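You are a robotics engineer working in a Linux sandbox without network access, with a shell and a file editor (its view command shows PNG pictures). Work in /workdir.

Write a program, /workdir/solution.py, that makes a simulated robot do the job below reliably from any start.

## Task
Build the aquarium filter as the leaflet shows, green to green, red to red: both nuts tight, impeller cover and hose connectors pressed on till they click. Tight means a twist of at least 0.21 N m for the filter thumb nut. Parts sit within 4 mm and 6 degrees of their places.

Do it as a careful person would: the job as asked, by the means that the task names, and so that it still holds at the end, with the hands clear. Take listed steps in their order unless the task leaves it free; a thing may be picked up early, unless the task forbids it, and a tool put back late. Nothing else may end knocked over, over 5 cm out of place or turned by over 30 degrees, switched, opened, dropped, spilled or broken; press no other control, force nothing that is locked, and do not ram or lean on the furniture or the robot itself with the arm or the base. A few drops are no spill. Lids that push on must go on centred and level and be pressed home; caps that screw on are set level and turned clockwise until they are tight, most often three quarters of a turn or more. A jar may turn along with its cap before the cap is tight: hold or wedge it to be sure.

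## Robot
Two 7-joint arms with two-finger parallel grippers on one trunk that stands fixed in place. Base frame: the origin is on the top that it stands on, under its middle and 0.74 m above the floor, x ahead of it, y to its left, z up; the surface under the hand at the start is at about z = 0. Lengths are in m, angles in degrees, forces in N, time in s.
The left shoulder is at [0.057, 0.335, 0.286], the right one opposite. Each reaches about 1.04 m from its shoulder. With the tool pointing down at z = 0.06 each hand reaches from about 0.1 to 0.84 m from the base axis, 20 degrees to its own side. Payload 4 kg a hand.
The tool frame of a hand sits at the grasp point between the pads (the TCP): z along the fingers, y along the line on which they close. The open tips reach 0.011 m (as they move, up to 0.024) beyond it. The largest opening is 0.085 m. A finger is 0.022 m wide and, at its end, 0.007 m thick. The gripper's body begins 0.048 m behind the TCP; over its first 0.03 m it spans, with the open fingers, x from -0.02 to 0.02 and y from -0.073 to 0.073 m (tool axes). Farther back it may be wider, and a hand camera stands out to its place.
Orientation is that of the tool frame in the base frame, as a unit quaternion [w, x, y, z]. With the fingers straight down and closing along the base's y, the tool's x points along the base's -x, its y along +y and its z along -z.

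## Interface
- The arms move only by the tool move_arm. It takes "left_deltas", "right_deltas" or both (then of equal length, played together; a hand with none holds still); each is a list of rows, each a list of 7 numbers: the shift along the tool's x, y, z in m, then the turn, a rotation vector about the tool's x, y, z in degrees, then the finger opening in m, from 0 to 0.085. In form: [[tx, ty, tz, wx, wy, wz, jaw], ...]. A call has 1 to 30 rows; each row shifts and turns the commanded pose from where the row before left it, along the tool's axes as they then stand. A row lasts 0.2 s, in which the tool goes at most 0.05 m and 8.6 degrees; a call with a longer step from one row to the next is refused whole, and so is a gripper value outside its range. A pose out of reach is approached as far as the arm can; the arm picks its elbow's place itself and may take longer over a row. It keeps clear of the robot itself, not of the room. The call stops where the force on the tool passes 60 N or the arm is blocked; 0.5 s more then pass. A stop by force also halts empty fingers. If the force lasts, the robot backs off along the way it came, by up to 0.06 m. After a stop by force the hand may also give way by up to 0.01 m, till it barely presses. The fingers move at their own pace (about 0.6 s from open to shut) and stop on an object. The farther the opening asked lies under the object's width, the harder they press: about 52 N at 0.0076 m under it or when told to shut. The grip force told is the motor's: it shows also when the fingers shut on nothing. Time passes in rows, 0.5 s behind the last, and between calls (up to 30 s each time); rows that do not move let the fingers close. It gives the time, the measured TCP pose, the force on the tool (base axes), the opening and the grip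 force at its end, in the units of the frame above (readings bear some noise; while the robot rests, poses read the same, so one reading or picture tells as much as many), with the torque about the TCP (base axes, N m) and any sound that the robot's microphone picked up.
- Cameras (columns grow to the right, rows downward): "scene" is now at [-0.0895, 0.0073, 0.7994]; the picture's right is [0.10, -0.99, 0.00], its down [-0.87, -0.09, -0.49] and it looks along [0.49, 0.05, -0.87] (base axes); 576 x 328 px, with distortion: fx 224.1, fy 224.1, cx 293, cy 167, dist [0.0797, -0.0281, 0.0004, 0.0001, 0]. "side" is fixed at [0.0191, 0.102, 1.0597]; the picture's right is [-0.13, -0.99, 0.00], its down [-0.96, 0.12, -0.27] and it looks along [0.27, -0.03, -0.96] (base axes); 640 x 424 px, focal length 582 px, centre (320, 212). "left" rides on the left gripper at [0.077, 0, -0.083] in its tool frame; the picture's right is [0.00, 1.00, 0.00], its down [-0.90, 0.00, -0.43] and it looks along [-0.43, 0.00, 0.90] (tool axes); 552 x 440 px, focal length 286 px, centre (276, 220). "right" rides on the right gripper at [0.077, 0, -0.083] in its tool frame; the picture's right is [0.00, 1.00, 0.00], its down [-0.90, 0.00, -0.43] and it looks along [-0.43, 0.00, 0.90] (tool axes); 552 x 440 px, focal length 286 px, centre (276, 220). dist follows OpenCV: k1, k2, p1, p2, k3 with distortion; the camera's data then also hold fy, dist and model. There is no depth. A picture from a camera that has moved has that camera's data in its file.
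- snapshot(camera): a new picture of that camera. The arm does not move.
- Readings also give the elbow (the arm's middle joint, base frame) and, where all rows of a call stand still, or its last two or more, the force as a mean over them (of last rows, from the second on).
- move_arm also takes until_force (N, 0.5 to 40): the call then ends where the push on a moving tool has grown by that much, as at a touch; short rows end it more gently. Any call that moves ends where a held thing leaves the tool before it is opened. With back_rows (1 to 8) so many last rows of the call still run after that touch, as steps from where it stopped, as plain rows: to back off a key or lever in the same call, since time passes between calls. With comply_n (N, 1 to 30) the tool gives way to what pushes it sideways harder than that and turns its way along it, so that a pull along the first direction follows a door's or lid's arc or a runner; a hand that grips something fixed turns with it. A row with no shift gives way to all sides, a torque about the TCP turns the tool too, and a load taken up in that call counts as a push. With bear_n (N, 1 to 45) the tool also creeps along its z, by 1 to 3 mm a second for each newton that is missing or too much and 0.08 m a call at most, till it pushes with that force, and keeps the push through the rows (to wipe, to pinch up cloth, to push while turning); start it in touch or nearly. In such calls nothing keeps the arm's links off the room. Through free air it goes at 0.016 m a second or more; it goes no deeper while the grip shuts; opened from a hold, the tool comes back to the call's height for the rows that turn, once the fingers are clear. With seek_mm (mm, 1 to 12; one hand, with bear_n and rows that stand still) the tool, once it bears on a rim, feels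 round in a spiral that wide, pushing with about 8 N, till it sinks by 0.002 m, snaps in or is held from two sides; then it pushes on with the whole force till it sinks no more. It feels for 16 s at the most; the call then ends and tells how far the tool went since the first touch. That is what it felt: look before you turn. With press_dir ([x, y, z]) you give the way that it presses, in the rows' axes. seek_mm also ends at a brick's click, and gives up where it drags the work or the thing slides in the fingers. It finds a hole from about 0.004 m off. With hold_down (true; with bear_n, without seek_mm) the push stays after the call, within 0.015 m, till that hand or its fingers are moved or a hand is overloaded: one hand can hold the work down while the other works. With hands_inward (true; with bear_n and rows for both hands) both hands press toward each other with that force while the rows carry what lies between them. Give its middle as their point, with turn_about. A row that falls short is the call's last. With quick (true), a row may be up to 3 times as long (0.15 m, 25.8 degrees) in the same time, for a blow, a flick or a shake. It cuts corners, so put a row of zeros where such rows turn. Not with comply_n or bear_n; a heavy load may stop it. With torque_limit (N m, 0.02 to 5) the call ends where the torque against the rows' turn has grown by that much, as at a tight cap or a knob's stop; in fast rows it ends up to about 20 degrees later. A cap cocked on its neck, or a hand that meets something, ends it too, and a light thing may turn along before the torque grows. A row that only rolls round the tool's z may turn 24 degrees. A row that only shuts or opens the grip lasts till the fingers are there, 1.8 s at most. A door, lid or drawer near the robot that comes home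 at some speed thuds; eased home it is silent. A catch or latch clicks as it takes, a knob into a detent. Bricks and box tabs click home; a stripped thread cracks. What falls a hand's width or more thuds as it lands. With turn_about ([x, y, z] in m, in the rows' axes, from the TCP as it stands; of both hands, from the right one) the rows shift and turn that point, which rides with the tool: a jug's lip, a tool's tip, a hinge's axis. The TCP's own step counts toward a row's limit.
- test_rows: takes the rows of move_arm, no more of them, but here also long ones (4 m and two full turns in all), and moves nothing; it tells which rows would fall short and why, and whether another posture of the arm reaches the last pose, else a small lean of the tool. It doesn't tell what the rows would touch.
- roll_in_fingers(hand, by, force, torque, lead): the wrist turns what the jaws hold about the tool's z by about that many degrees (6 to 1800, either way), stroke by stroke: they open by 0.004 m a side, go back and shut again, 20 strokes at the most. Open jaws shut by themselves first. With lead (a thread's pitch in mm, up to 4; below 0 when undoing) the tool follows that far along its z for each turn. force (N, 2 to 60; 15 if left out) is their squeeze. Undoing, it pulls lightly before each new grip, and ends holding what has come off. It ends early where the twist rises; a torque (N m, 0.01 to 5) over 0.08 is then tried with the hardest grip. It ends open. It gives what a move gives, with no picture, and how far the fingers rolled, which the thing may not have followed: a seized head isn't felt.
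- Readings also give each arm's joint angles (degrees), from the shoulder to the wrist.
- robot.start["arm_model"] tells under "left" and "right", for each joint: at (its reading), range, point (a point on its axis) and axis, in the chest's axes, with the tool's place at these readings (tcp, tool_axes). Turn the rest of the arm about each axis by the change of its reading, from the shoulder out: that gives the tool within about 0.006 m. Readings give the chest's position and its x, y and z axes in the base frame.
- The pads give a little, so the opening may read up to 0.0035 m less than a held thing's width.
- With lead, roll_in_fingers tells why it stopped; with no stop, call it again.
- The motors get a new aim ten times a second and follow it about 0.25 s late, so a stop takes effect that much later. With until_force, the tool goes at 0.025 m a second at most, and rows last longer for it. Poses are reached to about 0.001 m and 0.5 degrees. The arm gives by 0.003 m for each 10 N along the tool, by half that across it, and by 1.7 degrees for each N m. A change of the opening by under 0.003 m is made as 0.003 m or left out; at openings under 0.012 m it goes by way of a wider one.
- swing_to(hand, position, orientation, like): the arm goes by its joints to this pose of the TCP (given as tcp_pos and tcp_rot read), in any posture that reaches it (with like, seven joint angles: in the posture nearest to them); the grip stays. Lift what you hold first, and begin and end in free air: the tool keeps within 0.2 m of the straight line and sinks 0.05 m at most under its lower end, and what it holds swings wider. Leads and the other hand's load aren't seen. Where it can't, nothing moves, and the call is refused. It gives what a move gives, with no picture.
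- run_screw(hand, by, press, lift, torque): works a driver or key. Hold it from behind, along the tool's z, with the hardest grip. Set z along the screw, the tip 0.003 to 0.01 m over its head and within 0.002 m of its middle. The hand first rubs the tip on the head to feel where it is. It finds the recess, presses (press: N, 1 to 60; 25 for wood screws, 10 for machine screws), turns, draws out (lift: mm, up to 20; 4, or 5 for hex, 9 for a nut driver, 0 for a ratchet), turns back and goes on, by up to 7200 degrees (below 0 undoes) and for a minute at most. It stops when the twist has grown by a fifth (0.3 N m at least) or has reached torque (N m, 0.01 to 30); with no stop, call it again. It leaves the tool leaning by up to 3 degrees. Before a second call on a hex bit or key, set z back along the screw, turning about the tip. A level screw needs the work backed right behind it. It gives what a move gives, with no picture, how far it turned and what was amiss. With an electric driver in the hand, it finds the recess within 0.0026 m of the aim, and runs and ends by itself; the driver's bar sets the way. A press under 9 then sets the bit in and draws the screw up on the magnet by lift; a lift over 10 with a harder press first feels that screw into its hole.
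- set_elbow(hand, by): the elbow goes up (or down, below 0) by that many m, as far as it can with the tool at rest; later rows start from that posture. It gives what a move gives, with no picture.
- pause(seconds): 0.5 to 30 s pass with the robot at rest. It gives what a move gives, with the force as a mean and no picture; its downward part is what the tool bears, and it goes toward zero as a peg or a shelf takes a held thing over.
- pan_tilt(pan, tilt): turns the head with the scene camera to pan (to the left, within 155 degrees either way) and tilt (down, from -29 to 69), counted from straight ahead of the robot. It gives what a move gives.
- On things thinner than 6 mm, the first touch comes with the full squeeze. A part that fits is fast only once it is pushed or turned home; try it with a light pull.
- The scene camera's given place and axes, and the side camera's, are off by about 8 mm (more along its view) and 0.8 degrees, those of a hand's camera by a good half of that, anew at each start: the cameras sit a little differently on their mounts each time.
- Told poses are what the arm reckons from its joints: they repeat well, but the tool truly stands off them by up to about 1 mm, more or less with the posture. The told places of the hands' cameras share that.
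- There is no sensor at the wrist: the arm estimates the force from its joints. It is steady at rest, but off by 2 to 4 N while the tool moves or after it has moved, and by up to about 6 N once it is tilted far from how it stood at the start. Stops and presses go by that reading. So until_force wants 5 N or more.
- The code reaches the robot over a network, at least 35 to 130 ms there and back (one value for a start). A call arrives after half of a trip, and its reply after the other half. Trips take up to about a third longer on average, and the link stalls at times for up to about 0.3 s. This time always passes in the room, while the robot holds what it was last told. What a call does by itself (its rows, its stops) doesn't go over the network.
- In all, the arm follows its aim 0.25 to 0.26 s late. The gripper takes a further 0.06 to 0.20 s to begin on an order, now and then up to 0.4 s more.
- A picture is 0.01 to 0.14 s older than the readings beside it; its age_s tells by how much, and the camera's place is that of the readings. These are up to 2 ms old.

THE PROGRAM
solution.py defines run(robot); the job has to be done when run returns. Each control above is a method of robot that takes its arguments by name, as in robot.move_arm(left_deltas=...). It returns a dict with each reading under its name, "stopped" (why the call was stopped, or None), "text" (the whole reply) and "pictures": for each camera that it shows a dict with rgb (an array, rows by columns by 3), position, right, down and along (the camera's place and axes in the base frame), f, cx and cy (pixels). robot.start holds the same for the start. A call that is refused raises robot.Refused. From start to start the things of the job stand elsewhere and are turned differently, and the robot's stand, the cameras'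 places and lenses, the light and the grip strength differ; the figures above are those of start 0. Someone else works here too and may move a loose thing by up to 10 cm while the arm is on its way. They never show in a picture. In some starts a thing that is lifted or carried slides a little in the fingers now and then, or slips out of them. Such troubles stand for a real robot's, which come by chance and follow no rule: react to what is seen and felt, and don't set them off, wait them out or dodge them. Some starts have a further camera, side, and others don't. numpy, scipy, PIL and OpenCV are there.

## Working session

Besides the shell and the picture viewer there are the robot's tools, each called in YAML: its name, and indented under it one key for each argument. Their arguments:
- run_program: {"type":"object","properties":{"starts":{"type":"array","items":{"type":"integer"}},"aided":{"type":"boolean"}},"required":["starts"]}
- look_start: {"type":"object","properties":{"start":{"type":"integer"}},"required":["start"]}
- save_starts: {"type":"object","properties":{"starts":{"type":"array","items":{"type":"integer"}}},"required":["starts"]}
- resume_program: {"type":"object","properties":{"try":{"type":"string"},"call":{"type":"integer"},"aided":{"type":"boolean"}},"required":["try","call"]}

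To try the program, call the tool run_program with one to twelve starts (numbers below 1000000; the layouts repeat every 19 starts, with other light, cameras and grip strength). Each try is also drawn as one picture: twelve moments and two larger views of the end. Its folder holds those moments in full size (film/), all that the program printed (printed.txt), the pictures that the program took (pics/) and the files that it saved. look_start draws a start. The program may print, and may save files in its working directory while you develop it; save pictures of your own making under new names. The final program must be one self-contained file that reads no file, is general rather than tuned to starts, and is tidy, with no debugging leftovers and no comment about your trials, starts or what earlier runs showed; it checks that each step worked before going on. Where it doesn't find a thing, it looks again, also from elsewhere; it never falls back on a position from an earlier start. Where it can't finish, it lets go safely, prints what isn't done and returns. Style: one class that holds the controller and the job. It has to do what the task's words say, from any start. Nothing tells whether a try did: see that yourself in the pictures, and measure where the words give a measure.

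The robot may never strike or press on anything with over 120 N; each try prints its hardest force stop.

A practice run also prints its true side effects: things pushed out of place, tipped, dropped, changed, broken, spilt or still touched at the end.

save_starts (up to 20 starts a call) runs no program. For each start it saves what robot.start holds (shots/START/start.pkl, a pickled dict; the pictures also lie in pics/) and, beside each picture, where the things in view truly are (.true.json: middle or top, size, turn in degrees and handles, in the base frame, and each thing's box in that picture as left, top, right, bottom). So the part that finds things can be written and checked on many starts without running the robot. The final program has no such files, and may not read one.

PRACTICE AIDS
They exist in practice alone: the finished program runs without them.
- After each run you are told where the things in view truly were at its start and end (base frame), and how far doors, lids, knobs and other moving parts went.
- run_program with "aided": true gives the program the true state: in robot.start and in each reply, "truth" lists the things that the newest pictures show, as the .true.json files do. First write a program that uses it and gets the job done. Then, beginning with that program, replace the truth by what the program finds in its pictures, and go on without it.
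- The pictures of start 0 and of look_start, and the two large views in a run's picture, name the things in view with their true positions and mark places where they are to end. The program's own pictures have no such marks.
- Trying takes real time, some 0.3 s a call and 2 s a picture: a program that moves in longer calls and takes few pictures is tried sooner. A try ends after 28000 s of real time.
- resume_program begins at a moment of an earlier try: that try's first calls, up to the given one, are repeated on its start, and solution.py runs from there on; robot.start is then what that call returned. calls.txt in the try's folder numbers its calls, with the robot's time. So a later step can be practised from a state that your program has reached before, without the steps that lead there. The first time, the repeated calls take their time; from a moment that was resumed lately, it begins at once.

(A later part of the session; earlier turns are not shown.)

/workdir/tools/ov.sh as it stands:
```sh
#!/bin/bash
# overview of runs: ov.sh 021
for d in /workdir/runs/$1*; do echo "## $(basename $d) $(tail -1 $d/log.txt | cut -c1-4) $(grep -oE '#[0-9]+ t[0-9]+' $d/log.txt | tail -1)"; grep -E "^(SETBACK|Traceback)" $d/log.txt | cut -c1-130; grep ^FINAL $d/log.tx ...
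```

run_program:
  starts: [200,201,203,206,210,211,213,214,215,216,217,218]
  aided: true

```text
start 200: the program ran to its end; ended at 1334 s after 589 calls; force stops 0; side effects: none; picture: runs/041_start200/film.png
truly, at the start (base frame, m): filter case middle [0.229, -0.088, 0.06], turned -92.0 degrees; filter impeller middle [0.454, 0.067, 0.022], turned 98.0 degrees; filter grid middle [0.179, 0.181, 0.05], turned -109.0 degrees; filter grid middle [0.165, 0.139, 0.05], turned -109.0 degrees; black filter foam middle [0.408, 0.207, 0.045], turned -96.0 degrees; blue filter foam middle [0.304, 0.166, 0.045], turned -98.0 degrees; carbon cartridge middle [0.331, 0.314, 0.045], turned 95.0 degrees; filter lid middle [0.391, -0.147, 0.028], turned -101.0 degrees; impeller cover middle [0.369, 0.045, 0.017], turned 28.0 degrees; filter thumb nut middle [0.153, -0.251, 0.009], turned -132.0 degrees; filter thumb nut middle [0.076, -0.194, 0.009], turned 113.0 degrees; green hose connector middle [0.313, -0.35, 0.011], turned 148.0 degrees; red hose connector middle [0.264, -0.294, 0.011], turned -2.0 degrees; aquarium filter leaflet middle [0.587, -0.072, 0.133], turned -91.0 degrees; mailer leaflet middle [0.811, -0.12, 0.133], turned 90.0 degrees
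truly, at the end (base frame, m): filter case middle [0.229, -0.088, 0.06], turned -91.0 degrees; filter impeller middle [0.227, -0.158, 0.054], turned -151.0 degrees; filter grid middle [0.229, -0.089, 0.051], turned -91.0 degrees; filter grid middle [0.23, -0.035, 0.051], turned -91.0 degrees; black filter foam middle [0.232, -0.01, 0.051], turned -92.0 degrees; blue filter foam middle [0.229, -0.062, 0.051], turned -92.0 degrees; carbon cartridge middle [0.228, -0.113, 0.051], turned 88.0 degrees; filter lid middle [0.229, -0.087, 0.098], turned -92.0 degrees; impeller cover middle [0.227, -0.158, 0.077], turned -2.0 degrees; filter thumb nut middle [0.232, 0.022, 0.114], turned -120.0 degrees; filter thumb nut middle [0.226, -0.198, 0.115], turned 41.0 degrees; green hose connector middle [0.23, -0.029, 0.13], turned -22.0 degrees; red hose connector middle [0.227, -0.145, 0.13], turned -63.0 degrees; drip stand middle [0.163, 0.135, 0.013], turned -109.0 degrees; fountain motor base middle [0.27, 0.72, 0.051], turned -90.0 degrees; aquarium filter leaflet middle [0.587, -0.072, 0.133], turned -91.0 degrees
0 setbacks

start 201: the program ran to its end; ended at 1577 s after 667 calls; force stops 0; side effects: none; picture: runs/041_start201/film.png
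truly, at the start (base frame, m): filter case middle [0.226, -0.046, 0.06], turned -93.0 degrees; filter impeller middle [0.076, -0.027, 0.022], turned -5.0 degrees; filter grid middle [0.18, 0.242, 0.05], turned -102.0 degrees; filter grid middle [0.171, 0.197, 0.05], turned -102.0 degrees; black filter foam middle [0.463, 0.295, 0.045], turned 113.0 degrees; blue filter foam middle [0.321, 0.191, 0.045], turned 37.0 degrees; carbon cartridge middle [0.089, -0.107, 0.045], turned -15.0 degrees; filter lid middle [0.367, -0.109, 0.028], turned 102.0 degrees; impeller cover middle [0.233, -0.347, 0.017], turned 178.0 degrees; filter thumb nut middle [0.108, -0.184, 0.009], turned 89.0 degrees; filter thumb nut middle [0.204, -0.251, 0.009], turned -95.0 degrees; green hose connector middle [0.139, -0.398, 0.011], turned -29.0 degrees; red hose connector middle [0.022, -0.208, 0.011], turned -93.0 degrees; aquarium filter leaflet middle [0.576, -0.054, 0.133], turned -87.0 degrees
truly, at the end (base frame, m): filter case middle [0.226, -0.045, 0.06], turned -93.0 degrees; filter impeller middle [0.223, -0.116, 0.054], turned -33.0 degrees; filter grid middle [0.23, 0.008, 0.051], turned 87.0 degrees; filter grid middle [0.226, -0.046, 0.051], turned -93.0 degrees; black filter foam middle [0.23, 0.033, 0.051], turned 87.0 degrees; blue filter foam middle [0.228, -0.019, 0.051], turned 87.0 degrees; carbon cartridge middle [0.224, -0.069, 0.051], turned -93.0 degrees; filter lid middle [0.226, -0.044, 0.098], turned -93.0 degrees; impeller cover middle [0.222, -0.115, 0.077], turned -124.0 degrees; filter thumb nut middle [0.22, -0.154, 0.114], turned 99.0 degrees; filter thumb nut middle [0.232, 0.065, 0.114], turned -31.0 degrees; green hose connector middle [0.229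, 0.014, 0.13], turned -2.0 degrees; red hose connector middle [0.223, -0.102, 0.13], turned -4.0 degrees; drip stand middle [0.17, 0.193, 0.013], turned -102.0 degrees; aquarium filter leaflet middle [0.576, -0.054, 0.133], turned -87.0 degrees
1 setbacks

start 203: the program ran to its end; ended at 1709 s after 724 calls; force stops 0; side effects: none; picture: runs/041_start203/film.png
truly, at the start (base frame, m): filter case middle [0.286, -0.25, 0.06], turned -90.0 degrees; filter impeller middle [0.467, -0.103, 0.022], turned -131.0 degrees; filter grid middle [0.287, 0.025, 0.05], turned -95.0 degrees; filter grid middle [0.283, -0.02, 0.05], turned -95.0 degrees; black filter foam middle [0.406, -0.006, 0.045], turned -121.0 degrees; blue filter foam middle [0.139, 0.068, 0.045], turned 48.0 degrees; carbon cartridge middle [0.383, -0.13, 0.045], turned -154.0 degrees; filter lid middle [0.429, -0.356, 0.028], turned -81.0 degrees; filter thumb nut middle [0.16, -0.577, 0.009], turned 98.0 degrees; filter thumb nut middle [0.346, -0.661, 0.009], turned 82.0 degrees; green hose connector middle [0.177, -0.321, 0.011], turned -31.0 degrees; red hose connector middle [0.15, -0.252, 0.011], turned 120.0 degrees; aquarium filter leaflet middle [0.625, -0.241, 0.133], turned -95.0 degrees; fountain crown middle [0.385, 0.168, 0.01], turned -90.0 degrees; drip stand middle [0.282, -0.024, 0.013], turned -95.0 degrees; small fountain tier middle [0.405, 0.26, 0.017], turned -90.0 degrees
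truly, at the end (base frame, m): filter case middle [0.3, -0.25, 0.06], turned -78.0 degrees; filter impeller middle [0.314, -0.319, 0.054], turned 163.0 degrees; filter grid middle [0.289, -0.2, 0.051], turned -78.0 degrees; filter grid middle [0.301, -0.251, 0.051], turned -78.0 degrees; black filter foam middle [0.283, -0.174, 0.051], turned -78.0 degrees; blue filter foam middle [0.296, -0.223, 0.051], turned 102.0 degrees; carbon cartridge middle [0.304, -0.275, 0.051], turned -78.0 degrees; filter lid middle [0.3, -0.25, 0.098], turned -78.0 degrees; filter thumb nut middle [0.276, -0.143, 0.114], turned -120.0 degrees; filter thumb nut middle [0.323, -0.358, 0.115], turned 141.0 degrees; green hose connector middle [0.288, -0.194, 0.13], turned -165.0 degrees; red hose connector middle [0.312, -0.307, 0.131], turned -86.0 degrees; drip stand middle [0.282, -0.024, 0.013], turned -95.0 degrees; aquarium filter leaflet middle [0.625, -0.241, 0.133], turned -95.0 degrees
3 setbacks

start 206: the program ran to its end; ended at 1503 s after 757 calls; force stops 0; side effects: none; picture: runs/041_start206/film.png
truly, at the start (base frame, m): filter case middle [0.226, -0.065, 0.06], turned -73.0 degrees; filter impeller middle [0.373, -0.013, 0.022], turned 45.0 degrees; filter grid middle [0.283, 0.254, 0.05], turned -89.0 degrees; filter grid middle [0.283, 0.209, 0.05], turned -89.0 degrees; black filter foam middle [0.431, 0.21, 0.045], turned -169.0 degrees; blue filter foam middle [0.086, 0.156, 0.045], turned 28.0 degrees; carbon cartridge middle [0.449, 0.067, 0.045], turned -112.0 degrees; filter lid middle [0.252, -0.41, 0.028], turned -180.0 degrees; impeller cover middle [0.27, -0.307, 0.017], turned -119.0 degrees; filter thumb nut middle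 [0.397, -0.232, 0.009], turned -128.0 degrees; filter thumb nut middle [0.205, -0.272, 0.009], turned 145.0 degrees; green hose connector middle [0.466, -0.064, 0.011], turned -31.0 degrees; red hose connector middle [0.463, -0.267, 0.011], turned -131.0 degrees; aquarium filter leaflet middle [0.635, -0.097, 0.133], turned -89.0 degrees; drip stand middle [0.283, 0.204, 0.013], turned -89.0 degrees; fountain crown middle [0.385, 0.368, 0.01], turned -90.0 degrees
truly, at the end (base frame, m): filter case middle [0.227, -0.064, 0.06], turned -73.0 degrees; filter impeller middle [0.248, -0.132, 0.054], turned 47.0 degrees; filter grid middle [0.228, -0.065, 0.051], turned 107.0 degrees; filter grid middle [0.212, -0.015, 0.051], turned -73.0 degrees; black filter foam middle [0.205, 0.011, 0.051], turned 108.0 degrees; blue filter foam middle [0.218, -0.042, 0.051], turned -74.0 degrees; carbon cartridge middle [0.235, -0.088, 0.051], turned -73.0 degrees; filter lid middle [0.226, -0.065, 0.098], turned -73.0 degrees; impeller cover middle [0.248, -0.132, 0.077], turned -136.0 degrees; filter thumb nut middle [0.259, -0.169, 0.114], turned -67.0 degrees; filter thumb nut middle [0.194, 0.041, 0.114], turned 108.0 degrees; green hose connector middle [0.21, -0.009, 0.13], turned 128.0 degrees; red hose connector middle [0.243, -0.12, 0.13], turned -14.0 degrees; drip stand middle [0.283, 0.203, 0.013], turned -89.0 degrees; fountain motor base middle [0.32, 0.72, 0.051], turned -90.0 degrees
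2 setbacks

start 210: the program ran to its end; ended at 2703 s after 1245 calls; force stops 0; side effects: none; picture: runs/041_start210/film.png
truly, at the start (base frame, m): filter case middle [0.291, 0.065, 0.06], turned -89.0 degrees; filter impeller middle [0.207, -0.013, 0.022], turned 136.0 degrees; filter grid middle [0.263, 0.361, 0.05], turned -81.0 degrees; filter grid middle [0.27, 0.317, 0.05], turned -81.0 degrees; black filter foam middle [0.406, 0.393, 0.045], turned 120.0 degrees; blue filter foam middle [0.398, 0.157, 0.045], turned 81.0 degrees; carbon cartridge middle [0.11, 0.106, 0.045], turned 48.0 degrees; filter lid middle [0.429, -0.032, 0.028], turned -95.0 degrees; impeller cover middle [0.322, -0.132, 0.017], turned 176.0 degrees; filter thumb nut middle [0.115, -0.02, 0.009], turned 50.0 degrees; filter thumb nut middle [0.387, -0.227, 0.009], turned 167.0 degrees; green hose connector middle [0.053, -0.151, 0.011], turned -51.0 degrees; red hose connector middle [0.112, -0.081, 0.011], turned -179.0 degrees; aquarium filter leaflet middle [0.633, 0.017, 0.133], turned -87.0 degrees; small fountain tier middle [0.405, 0.56, 0.017], turned -90.0 degrees; fountain tower middle [0.42, 0.67, 0.077], turned -90.0 degrees
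truly, at the end (base frame, m): filter case middle [0.29, 0.066, 0.06], turned -90.0 degrees; filter impeller middle [0.291, -0.004, 0.054], turned 29.0 degrees; filter grid middle [0.29, 0.065, 0.051], turned -90.0 degrees; filter grid middle [0.29, 0.118, 0.051], turned -90.0 degrees; black filter foam middle [0.291, 0.145, 0.051], turned 91.0 degrees; blue filter foam middle [0.289, 0.093, 0.051], turned 91.0 degrees; carbon cartridge middle [0.29, 0.043, 0.051], turned 90.0 degrees; filter lid middle [0.29, 0.066, 0.098], turned -90.0 degrees; impeller cover middle [0.29, -0.004, 0.077], turned 178.0 degrees; filter thumb nut middle [0.291, 0.176, 0.114], turned 162.0 degrees; filter thumb nut middle [0.29, -0.044, 0.115], turned 122.0 degrees; green hose connector middle [0.29, 0.124, 0.131], turned -1.0 degrees; red hose connector middle [0.289, 0.008, 0.13], turned -31.0 degrees; drip stand middle [0.271, 0.312, 0.013], turned -81.0 degrees; aquarium filter leaflet middle [0.633, 0.011, 0.133], turned -87.0 degrees
6 setbacks

start 211: the program ran to its end; ended at 1526 s after 708 calls; force stops 0; side effects: none; picture: runs/041_start211/film.png
truly, at the start (base frame, m): filter case middle [0.059, -0.687, 0.06], turned 64.0 degrees; filter impeller middle [0.227, -0.084, 0.022], turned 83.0 degrees; filter grid middle [0.112, -0.142, 0.05], turned -78.0 degrees; filter grid middle [0.122, -0.186, 0.05], turned -78.0 degrees; black filter foam middle [0.329, -0.08, 0.045], turned -89.0 degrees; blue filter foam middle [0.505, -0.119, 0.045], turned 104.0 degrees; carbon cartridge middle [0.37, -0.295, 0.045], turned 76.0 degrees; filter lid middle [0.397, -0.518, 0.028], turned -94.0 degrees; impeller cover middle [0.176, -0.503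, 0.017], turned 56.0 degrees; filter thumb nut middle [0.307, -0.602, 0.009], turned 50.0 degrees; filter thumb nut middle [0.247, -0.677, 0.009], turned -49.0 degrees; green hose connector middle [0.186, -0.413, 0.011], turned 161.0 degrees; red hose connector middle [0.433, -0.691, 0.011], turned -32.0 degrees; aquarium filter leaflet middle [0.575, -0.4, 0.133], turned -91.0 degrees; fountain crown middle [0.335, 0.018, 0.01], turned -90.0 degrees; small fountain tier middle [0.355, 0.11, 0.017], turned -90.0 degrees
truly, at the end (base frame, m): filter case middle [0.061, -0.688, 0.06], turned 63.0 degrees; filter impeller middle [0.094, -0.625, 0.054], turned -57.0 degrees; filter grid middle [0.061, -0.687, 0.051], turned 63.0 degrees; filter grid middle [0.036, -0.734, 0.051], turned 63.0 degrees; black filter foam middle [0.025, -0.756, 0.051], turned 63.0 degrees; blue filter foam middle [0.048, -0.711, 0.051], turned -117.0 degrees; carbon cartridge middle [0.072, -0.667, 0.051], turned -117.0 degrees; filter lid middle [0.061, -0.689, 0.098], turned 63.0 degrees; impeller cover middle [0.093, -0.625, 0.077], turned 26.0 degrees; filter thumb nut middle [0.01, -0.785, 0.114], turned 67.0 degrees; filter thumb nut middle [0.111, -0.59, 0.114], turned -36.0 degrees; green hose connector middle [0.034, -0.74, 0.13], turned 12.0 degrees; red hose connector middle [0.087, -0.637, 0.13], turned 174.0 degrees
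0 setbacks

start 213: the program ran to its end; ended at 1418 s after 615 calls; force stops 0; side effects: none; picture: runs/041_start213/film.png
truly, at the start (base frame, m): filter case middle [0.272, -0.103, 0.06], turned -91.0 degrees; filter impeller middle [0.298, 0.055, 0.012], turned 10.0 degrees; filter grid middle [0.248, 0.185, 0.05], turned -55.0 degrees; filter grid middle [0.273, 0.148, 0.05], turned -55.0 degrees; black filter foam middle [0.408, 0.116, 0.045], turned -159.0 degrees; blue filter foam middle [0.488, 0.031, 0.045], turned -165.0 degrees; carbon cartridge middle [0.396, 0.006, 0.045], turned 74.0 degrees; filter lid middle [0.444, -0.19, 0.028], turned -90.0 degrees; impeller cover middle [0.117, -0.234, 0.017], turned 139.0 degrees; filter thumb nut middle [0.337, -0.395, 0.009], turned -172.0 degrees; filter thumb nut middle [0.22, -0.336, 0.009], turned -156.0 degrees; green hose connector middle [0.422, -0.411, 0.012], turned -35.0 degrees; red hose connector middle [0.275, -0.464, 0.011], turned -24.0 degrees; aquarium filter leaflet middle [0.639, -0.115, 0.133], turned -91.0 degrees
truly, at the end (base frame, m): filter case middle [0.271, -0.102, 0.06], turned -91.0 degrees; filter impeller middle [0.27, -0.173, 0.054], turned 29.0 degrees; filter grid middle [0.272, -0.05, 0.051], turned -91.0 degrees; filter grid middle [0.27, -0.103, 0.051], turned -91.0 degrees; black filter foam middle [0.27, -0.023, 0.051], turned 89.0 degrees; blue filter foam middle [0.271, -0.075, 0.051], turned -91.0 degrees; carbon cartridge middle [0.27, -0.127, 0.051], turned 89.0 degrees; filter lid middle [0.271, -0.102, 0.098], turned -91.0 degrees; impeller cover middle [0.27, -0.172, 0.077], turned -136.0 degrees; filter thumb nut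 middle [0.269, -0.212, 0.114], turned 170.0 degrees; filter thumb nut middle [0.272, 0.008, 0.114], turned -166.0 degrees; green hose connector middle [0.271, -0.044, 0.13], turned -32.0 degrees; red hose connector middle [0.27, -0.16, 0.13], turned 90.0 degrees; drip stand middle [0.276, 0.144, 0.013], turned -55.0 degrees; aquarium filter leaflet middle [0.639, -0.115, 0.133], turned -91.0 degrees; fountain motor base middle [0.32, 0.67, 0.051], turned -90.0 degrees
0 setbacks

start 214: the program ran to its end; ended at 1616 s after 719 calls; force stops 0; side effects: none; picture: runs/041_start214/film.png
truly, at the start (base frame, m): filter case middle [0.192, -0.03, 0.06], turned -82.0 degrees; filter impeller middle [0.021, 0.163, 0.022], turned -97.0 degrees; filter grid middle [0.219, 0.234, 0.05], turned -106.0 degrees; filter grid middle [0.206, 0.191, 0.05], turned -106.0 degrees; black filter foam middle [0.397, 0.201, 0.045], turned 109.0 degrees; blue filter foam middle [0.298, 0.34, 0.045], turned 121.0 degrees; carbon cartridge middle [0.321, 0.033, 0.045], turned -97.0 degrees; filter lid middle [0.352, -0.132, 0.028], turned -89.0 degrees; impeller cover middle [0.073, -0.12, 0.017], turned 110.0 degrees; filter thumb nut middle [0.175, -0.225, 0.009], turned 77.0 degrees; filter thumb nut middle [0.286, -0.303, 0.009], turned -136.0 degrees; green hose connector middle [0.064, -0.232, 0.011], turned -13.0 degrees; red hose connector middle [0.223, -0.317, 0.011], turned 170.0 degrees; aquarium filter leaflet middle [0.533, -0.06, 0.133], turned -88.0 degrees; mailer leaflet middle [0.761, -0.07, 0.133], turned 90.0 degrees; drip stand middle [0.205, 0.187, 0.013], turned -106.0 degrees
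truly, at the end (base frame, m): filter case middle [0.194, -0.029, 0.06], turned -84.0 degrees; filter impeller middle [0.202, -0.099, 0.054], turned 35.0 degrees; filter grid middle [0.189, 0.024, 0.051], turned -84.0 degrees; filter grid middle [0.194, -0.029, 0.051], turned -84.0 degrees; black filter foam middle [0.185, 0.049, 0.051], turned 95.0 degrees; blue filter foam middle [0.192, -0.003, 0.051], turned 96.0 degrees; carbon cartridge middle [0.197, -0.053, 0.051], turned -84.0 degrees; filter lid middle [0.193, -0.028, 0.098], turned -84.0 degrees; impeller cover middle [0.202, -0.099, 0.077], turned 117.0 degrees; filter thumb nut middle [0.183, 0.081, 0.114], turned 107.0 degrees; filter thumb nut middle [0.206, -0.138, 0.114], turned -148.0 degrees; green hose connector middle [0.187, 0.03, 0.131], turned -24.0 degrees; red hose connector middle [0.2, -0.085, 0.13], turned 27.0 degrees; drip stand middle [0.205, 0.188, 0.013], turned -106.0 degrees; aquarium filter leaflet middle [0.533, -0.06, 0.133], turned -88.0 degrees
1 setbacks

start 215: the program ran to its end; ended at 1476 s after 671 calls; force stops 0; side effects: none; picture: runs/041_start215/film.png
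truly, at the start (base frame, m): filter case middle [0.298, -0.017, 0.06], turned -97.0 degrees; filter impeller middle [0.155, 0.107, 0.022], turned 110.0 degrees; filter grid middle [0.243, 0.319, 0.05], turned -102.0 degrees; filter grid middle [0.233, 0.275, 0.05], turned -102.0 degrees; black filter foam middle [0.464, 0.392, 0.045], turned 71.0 degrees; blue filter foam middle [0.397, 0.184, 0.045], turned -12.0 degrees; carbon cartridge middle [0.148, -0.015, 0.045], turned 120.0 degrees; filter lid middle [0.439, -0.056, 0.028], turned 89.0 degrees; impeller cover middle [0.06, -0.078, 0.017], turned -101.0 degrees; filter thumb nut middle [0.329, 0.142, 0.009], turned 4.0 degrees; filter thumb nut middle [0.308, -0.199, 0.009], turned 27.0 degrees; green hose connector middle [0.319, -0.266, 0.011], turned -160.0 degrees; red hose connector middle [0.367, -0.332, 0.011], turned 140.0 degrees; aquarium filter leaflet middle [0.625, -0.022, 0.133], turned -86.0 degrees; drip stand middle [0.232, 0.27, 0.013], turned -102.0 degrees; fountain crown middle [0.385, 0.418, 0.01], turned -90.0 degrees
truly, at the end (base frame, m): filter case middle [0.297, -0.016, 0.06], turned -97.0 degrees; filter impeller middle [0.288, -0.086, 0.054], turned 144.0 degrees; filter grid middle [0.297, -0.017, 0.051], turned 83.0 degrees; filter grid middle [0.303, 0.035, 0.051], turned -97.0 degrees; black filter foam middle [0.308, 0.061, 0.051], turned -96.0 degrees; blue filter foam middle [0.3, 0.01, 0.051], turned -97.0 degrees; carbon cartridge middle [0.294, -0.041, 0.051], turned 83.0 degrees; filter lid middle [0.298, -0.016, 0.098], turned -97.0 degrees; impeller cover middle [0.289, -0.086, 0.077], turned -79.0 degrees; filter thumb nut middle [0.31, 0.093, 0.114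], turned -37.0 degrees; filter thumb nut middle [0.284, -0.125, 0.114], turned 89.0 degrees; green hose connector middle [0.305, 0.042, 0.13], turned -178.0 degrees; red hose connector middle [0.291, -0.073, 0.131], turned 144.0 degrees; drip stand middle [0.232, 0.27, 0.013], turned -102.0 degrees; aquarium filter leaflet middle [0.625, -0.022, 0.133], turned -86.0 degrees
0 setbacks

start 216: the program ran to its end; ended at 1478 s after 621 calls; force stops 0; side effects: none; picture: runs/041_start216/film.png
truly, at the start (base frame, m): filter case middle [0.282, -0.038, 0.06], turned -89.0 degrees; filter impeller middle [0.286, 0.234, 0.022], turned -158.0 degrees; filter grid middle [0.156, 0.25, 0.05], turned -62.0 degrees; filter grid middle [0.177, 0.211, 0.05], turned -62.0 degrees; black filter foam middle [0.411, 0.242, 0.045], turned 74.0 degrees; blue filter foam middle [0.404, 0.138, 0.045], turned -95.0 degrees; carbon cartridge middle [0.473, 0.048, 0.045], turned 103.0 degrees; filter lid middle [0.432, -0.126, 0.028], turned 72.0 degrees; impeller cover middle [0.094, -0.069, 0.017], turned 65.0 degrees; filter thumb nut middle [0.179, -0.131, 0.009], turned -26.0 degrees; filter thumb nut middle [0.409, -0.323, 0.009], turned -124.0 degrees; green hose connector middle [0.23, -0.267, 0.011], turned -34.0 degrees; red hose connector middle [0.159, -0.298, 0.011], turned -64.0 degrees; aquarium filter leaflet middle [0.631, -0.032, 0.133], turned -91.0 degrees; fountain crown middle [0.385, 0.368, 0.01], turned -90.0 degrees; drip stand middle [0.179, 0.207, 0.013], turned -62.0 degrees
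truly, at the end (base frame, m): filter case middle [0.282, -0.037, 0.06], turned -89.0 degrees; filter impeller middle [0.283, -0.107, 0.054], turned -89.0 degrees; filter grid middle [0.281, 0.015, 0.051], turned 91.0 degrees; filter grid middle [0.282, -0.038, 0.051], turned 91.0 degrees; black filter foam middle [0.279, 0.04, 0.051], turned -90.0 degrees; blue filter foam middle [0.281, -0.011, 0.051], turned -89.0 degrees; carbon cartridge middle [0.282, -0.06, 0.051], turned 91.0 degrees; filter lid middle [0.282, -0.037, 0.098], turned -89.0 degrees; impeller cover middle [0.283, -0.108, 0.077], turned 64.0 degrees; filter thumb nut middle [0.28, 0.073, 0.114], turned 139.0 degrees; filter thumb nut middle [0.284, -0.147, 0.115], turned -135.0 degrees; green hose connector middle [0.28, 0.021, 0.13], turned -28.0 degrees; red hose connector middle [0.283, -0.095, 0.13], turned 1.0 degrees; drip stand middle [0.179, 0.207, 0.013], turned -62.0 degrees; aquarium filter leaflet middle [0.631, -0.032, 0.133], turned -91.0 degrees
1 setbacks

start 217: the program ran to its end; ended at 1486 s after 846 calls; force stops 0; side effects: none; picture: runs/041_start217/film.png
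truly, at the start (base frame, m): filter case middle [0.177, -0.155, 0.06], turned -108.0 degrees; filter impeller middle [0.402, 0.121, 0.022], turned 111.0 degrees; filter grid middle [0.238, 0.185, 0.05], turned -86.0 degrees; filter grid middle [0.242, 0.14, 0.05], turned -86.0 degrees; black filter foam middle [0.115, 0.051, 0.045], turned -23.0 degrees; blue filter foam middle [0.399, -0.051, 0.045], turned 6.0 degrees; carbon cartridge middle [0.412, 0.194, 0.045], turned -78.0 degrees; filter lid middle [0.382, -0.266, 0.028], turned -79.0 degrees; impeller cover middle [0.14, -0.344, 0.017], turned 90.0 degrees; filter thumb nut middle [0.21, -0.33, 0.009], turned -49.0 degrees; filter thumb nut middle [0.264, -0.363, 0.009], turned -25.0 degrees; green hose connector middle [0.166, -0.449, 0.011], turned -124.0 degrees; red hose connector middle [0.292, -0.422, 0.011], turned -4.0 degrees; aquarium filter leaflet middle [0.579, -0.073, 0.133], turned -91.0 degrees
truly, at the end (base frame, m): filter case middle [0.21, -0.136, 0.06], turned -97.0 degrees; filter impeller middle [0.202, -0.207, 0.054], turned 83.0 degrees; filter grid middle [0.216, -0.084, 0.051], turned -97.0 degrees; filter grid middle [0.21, -0.138, 0.051], turned -96.0 degrees; black filter foam middle [0.219, -0.057, 0.051], turned -97.0 degrees; blue filter foam middle [0.214, -0.109, 0.051], turned -96.0 degrees; carbon cartridge middle [0.208, -0.161, 0.051], turned -97.0 degrees; filter lid middle [0.21, -0.136, 0.098], turned -96.0 degrees; impeller cover middle [0.202, -0.206, 0.077], turned -1.0 degrees; filter thumb nut middle [0.223, -0.027, 0.114], turned -13.0 degrees; filter thumb nut middle [0.198, -0.245, 0.114], turned 12.0 degrees; green hose connector middle [0.217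, -0.078, 0.13], turned 114.0 degrees; red hose connector middle [0.204, -0.193, 0.13], turned -8.0 degrees; drip stand middle [0.242, 0.136, 0.013], turned -86.0 degrees; fountain motor base middle [0.27, 0.67, 0.051], turned -90.0 degrees; aquarium filter leaflet middle [0.579, -0.073, 0.133], turned -91.0 degrees
1 setbacks

start 218: the program ran to its end; ended at 2783 s after 1091 calls; force stops 0; side effects: none; picture: runs/041_start218/film.png
truly, at the start (base frame, m): filter case middle [0.299, -0.12, 0.06], turned -80.0 degrees; filter impeller middle [0.254, 0.103, 0.022], turned 56.0 degrees; filter grid middle [0.209, 0.263, 0.05], turned -70.0 degrees; filter grid middle [0.225, 0.221, 0.05], turned -70.0 degrees; black filter foam middle [0.535, 0.236, 0.045], turned -95.0 degrees; blue filter foam middle [0.37, 0.19, 0.045], turned 131.0 degrees; carbon cartridge middle [0.446, 0.037, 0.045], turned -48.0 degrees; filter lid middle [0.446, -0.154, 0.028], turned -89.0 degrees; impeller cover middle [0.113, 0.016, 0.017], turned 139.0 degrees; filter thumb nut middle [0.161, -0.129, 0.009], turned 171.0 degrees; filter thumb nut middle [0.344, -0.297, 0.009], turned 164.0 degrees; green hose connector middle [0.268, -0.325, 0.011], turned -79.0 degrees; red hose connector middle [0.27, -0.425, 0.011], turned 97.0 degrees; aquarium filter leaflet middle [0.627, -0.113, 0.133], turned -85.0 degrees
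truly, at the end (base frame, m): filter case middle [0.299, -0.121, 0.06], turned -79.0 degrees; filter impeller middle [0.312, -0.19, 0.054], turned -19.0 degrees; filter grid middle [0.289, -0.069, 0.051], turned 101.0 degrees; filter grid middle [0.299, -0.122, 0.051], turned -79.0 degrees; black filter foam middle [0.287, -0.044, 0.051], turned -79.0 degrees; blue filter foam middle [0.294, -0.097, 0.051], turned 100.0 degrees; carbon cartridge middle [0.304, -0.145, 0.051], turned -79.0 degrees; filter lid middle [0.3, -0.121, 0.098], turned -80.0 degrees; impeller cover middle [0.312, -0.19, 0.077], turned 63.0 degrees; filter thumb nut middle [0.319, -0.229, 0.114], turned 64.0 degrees; filter thumb nut middle [0.279, -0.013, 0.114], turned -108.0 degrees; green hose connector middle [0.289, -0.064, 0.13], turned -21.0 degrees; red hose connector middle [0.31, -0.178, 0.13], turned -28.0 degrees; aquarium filter leaflet middle [0.627, -0.113, 0.133], turned -85.0 degrees; drip stand middle [0.226, 0.217, 0.013], turned -70.0 degrees; fountain motor base middle [0.32, 0.72, 0.051], turned -90.0 degrees
8 setbacks
```

```bash
cd /workdir; bash tools/ov.sh 041; cat tools/hops.py | head -30
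```

```text
## 041_start200 END  #587 t1334
FINAL red c(57.0 -1.0 130.0 t0) green(-59.0 -0.0 130.0 t0)
## 041_start201 END  #665 t1577
SETBACK #316 the blue foam does not keep still
FINAL red c(57.1 -0.0 130.0 t0) green(-59.1 -0.1 130.0 t0)
## 041_start203 END  #722 t1709
SETBACK #149 stopped in row 7 (right hand): the held thing left the tool; the commanded pose is now the measured one
SETBACK #314 the carbon cartridge does not come up
SETBACK #522 stopped in row 6 (right hand): the held thing left the tool; the commanded pose is now the measured one
FINAL red c(58.2 -0.1 131.0 t0) green(-57.3 -0.1 130.0 t0)
## 041_start206 END  #755 t1502
SETBACK #243 stopped in row 4 (right hand): the held thing left the tool; the commanded pose is now the measured one
SETBACK #252 the blue foam does not keep still
FINAL red c(58.2 -1.1 130.0 t0) green(-57.6 -0.2 130.0 t0)
## 041_start210 END  #1243 t2703
SETBACK #144 stopped in row 18 (right hand): the held thing left the tool; the commanded pose is now the measured one
SETBACK #387 the hand fell short
SETBACK #423 stopped in row 23 (left hand): the held thing left the tool; the commanded pose is now the measured one
SETBACK #541 stopped in row 28 (left hand): the held thing left the tool; the commanded pose is now the measured one
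SETBACK #664 the grid does not come up
SETBACK #867 the case is not where it was
FINAL grid(1.0 0.0 51.0 t180) red c(58.0 -1.0 130.0 t0) green(-58.0 0.0 131.0 t1)
## 041_start211 END  #706 t1525
FINAL red c(57.2 -0.0 130.0 t0) green(-58.6 0.4 130.0 t1)
## 041_start213 END  #613 t1418
FINAL red c(58.0 0.0 130.0 t0) green(-58.0 -1.0 130.0 t1)
## 041_start214 END  #717 t1616
SETBACK #66 the impeller is not where it was
FINAL red c(56.3 0.1 130.0 t0) green(-59.4 -0.8 131.0 t1)
## 041_start215 END  #669 t1476
FINAL red c(57.3 1.0 131.0 t0) green(-58.5 0.9 130.0 t0)
## 041_start216 END  #619 t1478
SETBACK #303 stopped in row 8 (left hand): the held thing left the tool; the commanded pose is now the measured one
FINAL red c(58.0 -0.0 130.0 t0) green(-58.0 -1.0 130.0 t0)
## 041_start217 END  #844 t1485
SETBACK #422 the hand fell short
FINAL red c(57.3 1.0 130.0 t1) green(-58.4 -0.1 130.0 t0)
## 041_start218 END  #1089 t2783
SETBACK #244 the blue foam slides in the fingers
SETBACK #303 the blue foam does not come up
SETBACK #377 stopped in row 12 (right hand): the held thing left the tool; the commanded pose is now the measured one
SETBACK #458 stopped in row 9 (left hand): the held thing left the tool; the commanded pose is now the measured one
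SETBACK #502 stopped in row 19 (left hand): the held thing left the tool; the commanded pose is now the measured one
SETBACK #591 stopped in row 11 (left hand): the held thing left the tool; the commanded pose is now the measured one
SETBACK #672 the black foam slides in the fingers
SETBACK #705 the black foam slides in the fingers
FINAL blue (-24.5 -0.3 51.0 t180) red c(58.1 -0.1 130.0 t0) green(-57.9 1.1 130.0 t0)
import re,glob,sys
for f in sorted(sum([glob.glob('/workdir/runs/%s*/log.txt'%r) for r in sys.argv[1:]],[])):
    s=open(f).read(); fin=re.search(r'FINAL.*',s); out=[]
    for name in ('cover','red c','green'):
        m=re.search(r'===== '+name+r'(.*?)(=====|\nEND)',s,re.S)
        if not m or not fin: continue
        b=m.group(1); t=re.search(name+r'\([^)]* t(\d+)\)',fin.group(0))
        out.append('%s h%-2d %s t%s'%(name[:3],len(re.findall(r"'until_force': 5,",b)),'SEEK' if 'seek_mm' in b else '    ',t and t.group(1)))
    print(f[14:26],' | '.join(out))
```

```bash
cd /workdir && ls src tools dev && wc -l src/*.py && awk 'length>128{print FILENAME": "FNR": "length}' src/*.py
```

```text
Run 021 (aided 103,106,108,99,95,97): 5/6 finished; 106 (layout 11, impeller by mast) fingers missed 9x. tools/ov.sh 021 = overview.
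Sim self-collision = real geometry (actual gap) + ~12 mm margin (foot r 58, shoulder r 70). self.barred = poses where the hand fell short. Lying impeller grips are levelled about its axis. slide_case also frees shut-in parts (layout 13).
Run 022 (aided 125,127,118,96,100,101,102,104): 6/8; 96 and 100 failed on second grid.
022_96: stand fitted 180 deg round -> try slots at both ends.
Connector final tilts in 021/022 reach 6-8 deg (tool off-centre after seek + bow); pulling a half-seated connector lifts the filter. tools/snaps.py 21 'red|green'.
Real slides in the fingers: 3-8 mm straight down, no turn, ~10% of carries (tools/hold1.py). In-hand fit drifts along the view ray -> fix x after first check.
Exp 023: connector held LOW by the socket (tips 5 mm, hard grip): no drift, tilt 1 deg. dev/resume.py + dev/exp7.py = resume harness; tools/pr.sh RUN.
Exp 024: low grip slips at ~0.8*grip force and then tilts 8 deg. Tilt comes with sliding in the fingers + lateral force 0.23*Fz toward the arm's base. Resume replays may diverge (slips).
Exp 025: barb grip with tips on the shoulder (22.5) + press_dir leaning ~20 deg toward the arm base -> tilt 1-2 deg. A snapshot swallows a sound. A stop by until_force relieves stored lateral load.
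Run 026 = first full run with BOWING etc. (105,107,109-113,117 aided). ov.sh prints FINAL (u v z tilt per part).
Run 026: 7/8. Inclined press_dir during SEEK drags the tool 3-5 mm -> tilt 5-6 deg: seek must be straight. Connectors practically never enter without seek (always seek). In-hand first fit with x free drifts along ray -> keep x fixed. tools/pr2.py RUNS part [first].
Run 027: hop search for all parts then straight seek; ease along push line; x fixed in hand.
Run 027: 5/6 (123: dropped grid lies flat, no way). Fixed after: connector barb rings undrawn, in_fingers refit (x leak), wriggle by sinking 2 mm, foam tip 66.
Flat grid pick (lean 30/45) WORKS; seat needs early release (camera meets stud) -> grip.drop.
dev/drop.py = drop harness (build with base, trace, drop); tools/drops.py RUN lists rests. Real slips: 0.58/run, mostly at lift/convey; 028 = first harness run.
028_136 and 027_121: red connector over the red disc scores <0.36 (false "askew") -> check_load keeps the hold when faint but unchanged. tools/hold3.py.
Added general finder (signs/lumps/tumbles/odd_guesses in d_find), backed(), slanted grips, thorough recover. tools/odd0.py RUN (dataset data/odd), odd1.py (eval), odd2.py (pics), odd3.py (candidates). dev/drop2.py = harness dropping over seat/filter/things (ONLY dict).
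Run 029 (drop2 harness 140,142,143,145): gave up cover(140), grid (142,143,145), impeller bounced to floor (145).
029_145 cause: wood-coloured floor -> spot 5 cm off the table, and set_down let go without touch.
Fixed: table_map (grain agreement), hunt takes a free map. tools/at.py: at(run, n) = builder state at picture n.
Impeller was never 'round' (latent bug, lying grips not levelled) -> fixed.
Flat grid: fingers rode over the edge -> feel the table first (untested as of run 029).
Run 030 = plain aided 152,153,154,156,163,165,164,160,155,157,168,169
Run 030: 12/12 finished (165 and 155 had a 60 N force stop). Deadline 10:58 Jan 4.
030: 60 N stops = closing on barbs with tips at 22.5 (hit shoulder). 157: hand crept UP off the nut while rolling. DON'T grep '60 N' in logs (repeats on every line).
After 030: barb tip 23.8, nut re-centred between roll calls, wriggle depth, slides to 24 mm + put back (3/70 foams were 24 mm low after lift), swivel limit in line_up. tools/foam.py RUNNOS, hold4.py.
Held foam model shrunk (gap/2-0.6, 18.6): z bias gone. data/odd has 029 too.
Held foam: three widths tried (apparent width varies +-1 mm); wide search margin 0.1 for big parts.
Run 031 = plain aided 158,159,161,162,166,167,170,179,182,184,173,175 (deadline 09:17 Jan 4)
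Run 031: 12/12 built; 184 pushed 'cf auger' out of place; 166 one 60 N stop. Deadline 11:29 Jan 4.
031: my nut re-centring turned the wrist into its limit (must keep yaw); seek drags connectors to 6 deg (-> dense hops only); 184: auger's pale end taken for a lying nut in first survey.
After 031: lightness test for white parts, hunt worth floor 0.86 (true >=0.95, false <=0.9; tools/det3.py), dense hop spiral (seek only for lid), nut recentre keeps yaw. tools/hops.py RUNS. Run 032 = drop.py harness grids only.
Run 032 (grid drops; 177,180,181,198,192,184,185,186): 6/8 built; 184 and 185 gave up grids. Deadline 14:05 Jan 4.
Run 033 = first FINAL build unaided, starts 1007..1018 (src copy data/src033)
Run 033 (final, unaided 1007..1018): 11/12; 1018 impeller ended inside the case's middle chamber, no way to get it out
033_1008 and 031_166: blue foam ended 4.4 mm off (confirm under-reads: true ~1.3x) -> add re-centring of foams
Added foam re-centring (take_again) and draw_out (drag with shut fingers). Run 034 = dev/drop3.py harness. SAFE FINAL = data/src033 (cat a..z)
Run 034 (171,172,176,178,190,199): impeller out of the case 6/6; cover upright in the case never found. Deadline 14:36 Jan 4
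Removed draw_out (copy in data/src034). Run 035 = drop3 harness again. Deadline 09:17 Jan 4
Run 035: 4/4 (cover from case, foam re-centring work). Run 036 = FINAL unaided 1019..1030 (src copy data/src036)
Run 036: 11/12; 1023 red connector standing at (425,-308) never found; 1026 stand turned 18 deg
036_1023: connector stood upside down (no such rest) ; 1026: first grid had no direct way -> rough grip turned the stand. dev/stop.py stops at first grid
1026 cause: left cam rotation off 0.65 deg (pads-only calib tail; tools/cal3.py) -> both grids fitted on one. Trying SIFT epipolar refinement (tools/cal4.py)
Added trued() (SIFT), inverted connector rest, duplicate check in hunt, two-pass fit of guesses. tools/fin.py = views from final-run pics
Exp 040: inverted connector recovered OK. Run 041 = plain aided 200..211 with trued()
dev:
base.py
collect.py
collect2.py
drop.py
drop2.py
drop3.py
exp1.py
exp2.py
exp3.py
exp4.py
exp5.py
exp6.py
exp7.py
exp8.py
model.py
resume.py
stop.py
trace.py

src:
a_geometry.py
b_models.py
c_fit.py
d_find.py
e_arm.py
f_parts.py
g_builder.py
h_seeing.py
i_job.py
z_run.py

tools:
at.py
b1.py
b2.py
b2s.py
b3.py
b4.py
b5.py
b6.py
b7.py
b8.py
ba.py
bench.py
build.py
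cal1.pkl
cal1.py
cal2.py
cal3.py
cal4.py
cl.sh
cmap.py
col1.py
conn1.py
conn2.py
core.py
data.py
data2.py
dbg1.py
dbg2.py
dbg3.py
det1.py
det2.py
det3.py
det4.py
drops.py
e.py
ed.py
explore_base.py
fin.py
fing.py
foam.py
foam2.py
geo0.py
geo1.py
geo2.py
hold1.py
hold2.py
hold3.py
hold4.py
hold5.py
hops.py
hunt1.py
incase.py
lg.sh
lib.py
mast.py
montage.py
odd.py
odd0.py
odd1.py
odd2.py
odd3.py
ov.sh
pics.py
plan1.py
plot.py
pr.sh
pr2.py
probe1.py
rect.py
show.py
slips.py
snaps.py
st.py
stock.py
sum.sh
sv.py
t.py
t0.py
t_conn.py
t_ik.py
tab1.py
tab2.py
truth.py
white1.py
   227 src/a_geometry.py
    80 src/b_models.py
   171 src/c_fit.py
   340 src/d_find.py
    67 src/e_arm.py
   261 src/f_parts.py
   295 src/g_builder.py
   178 src/h_seeing.py
   540 src/i_job.py
     4 src/z_run.py
  2163 total
src/c_fit.py: 146: 130
```

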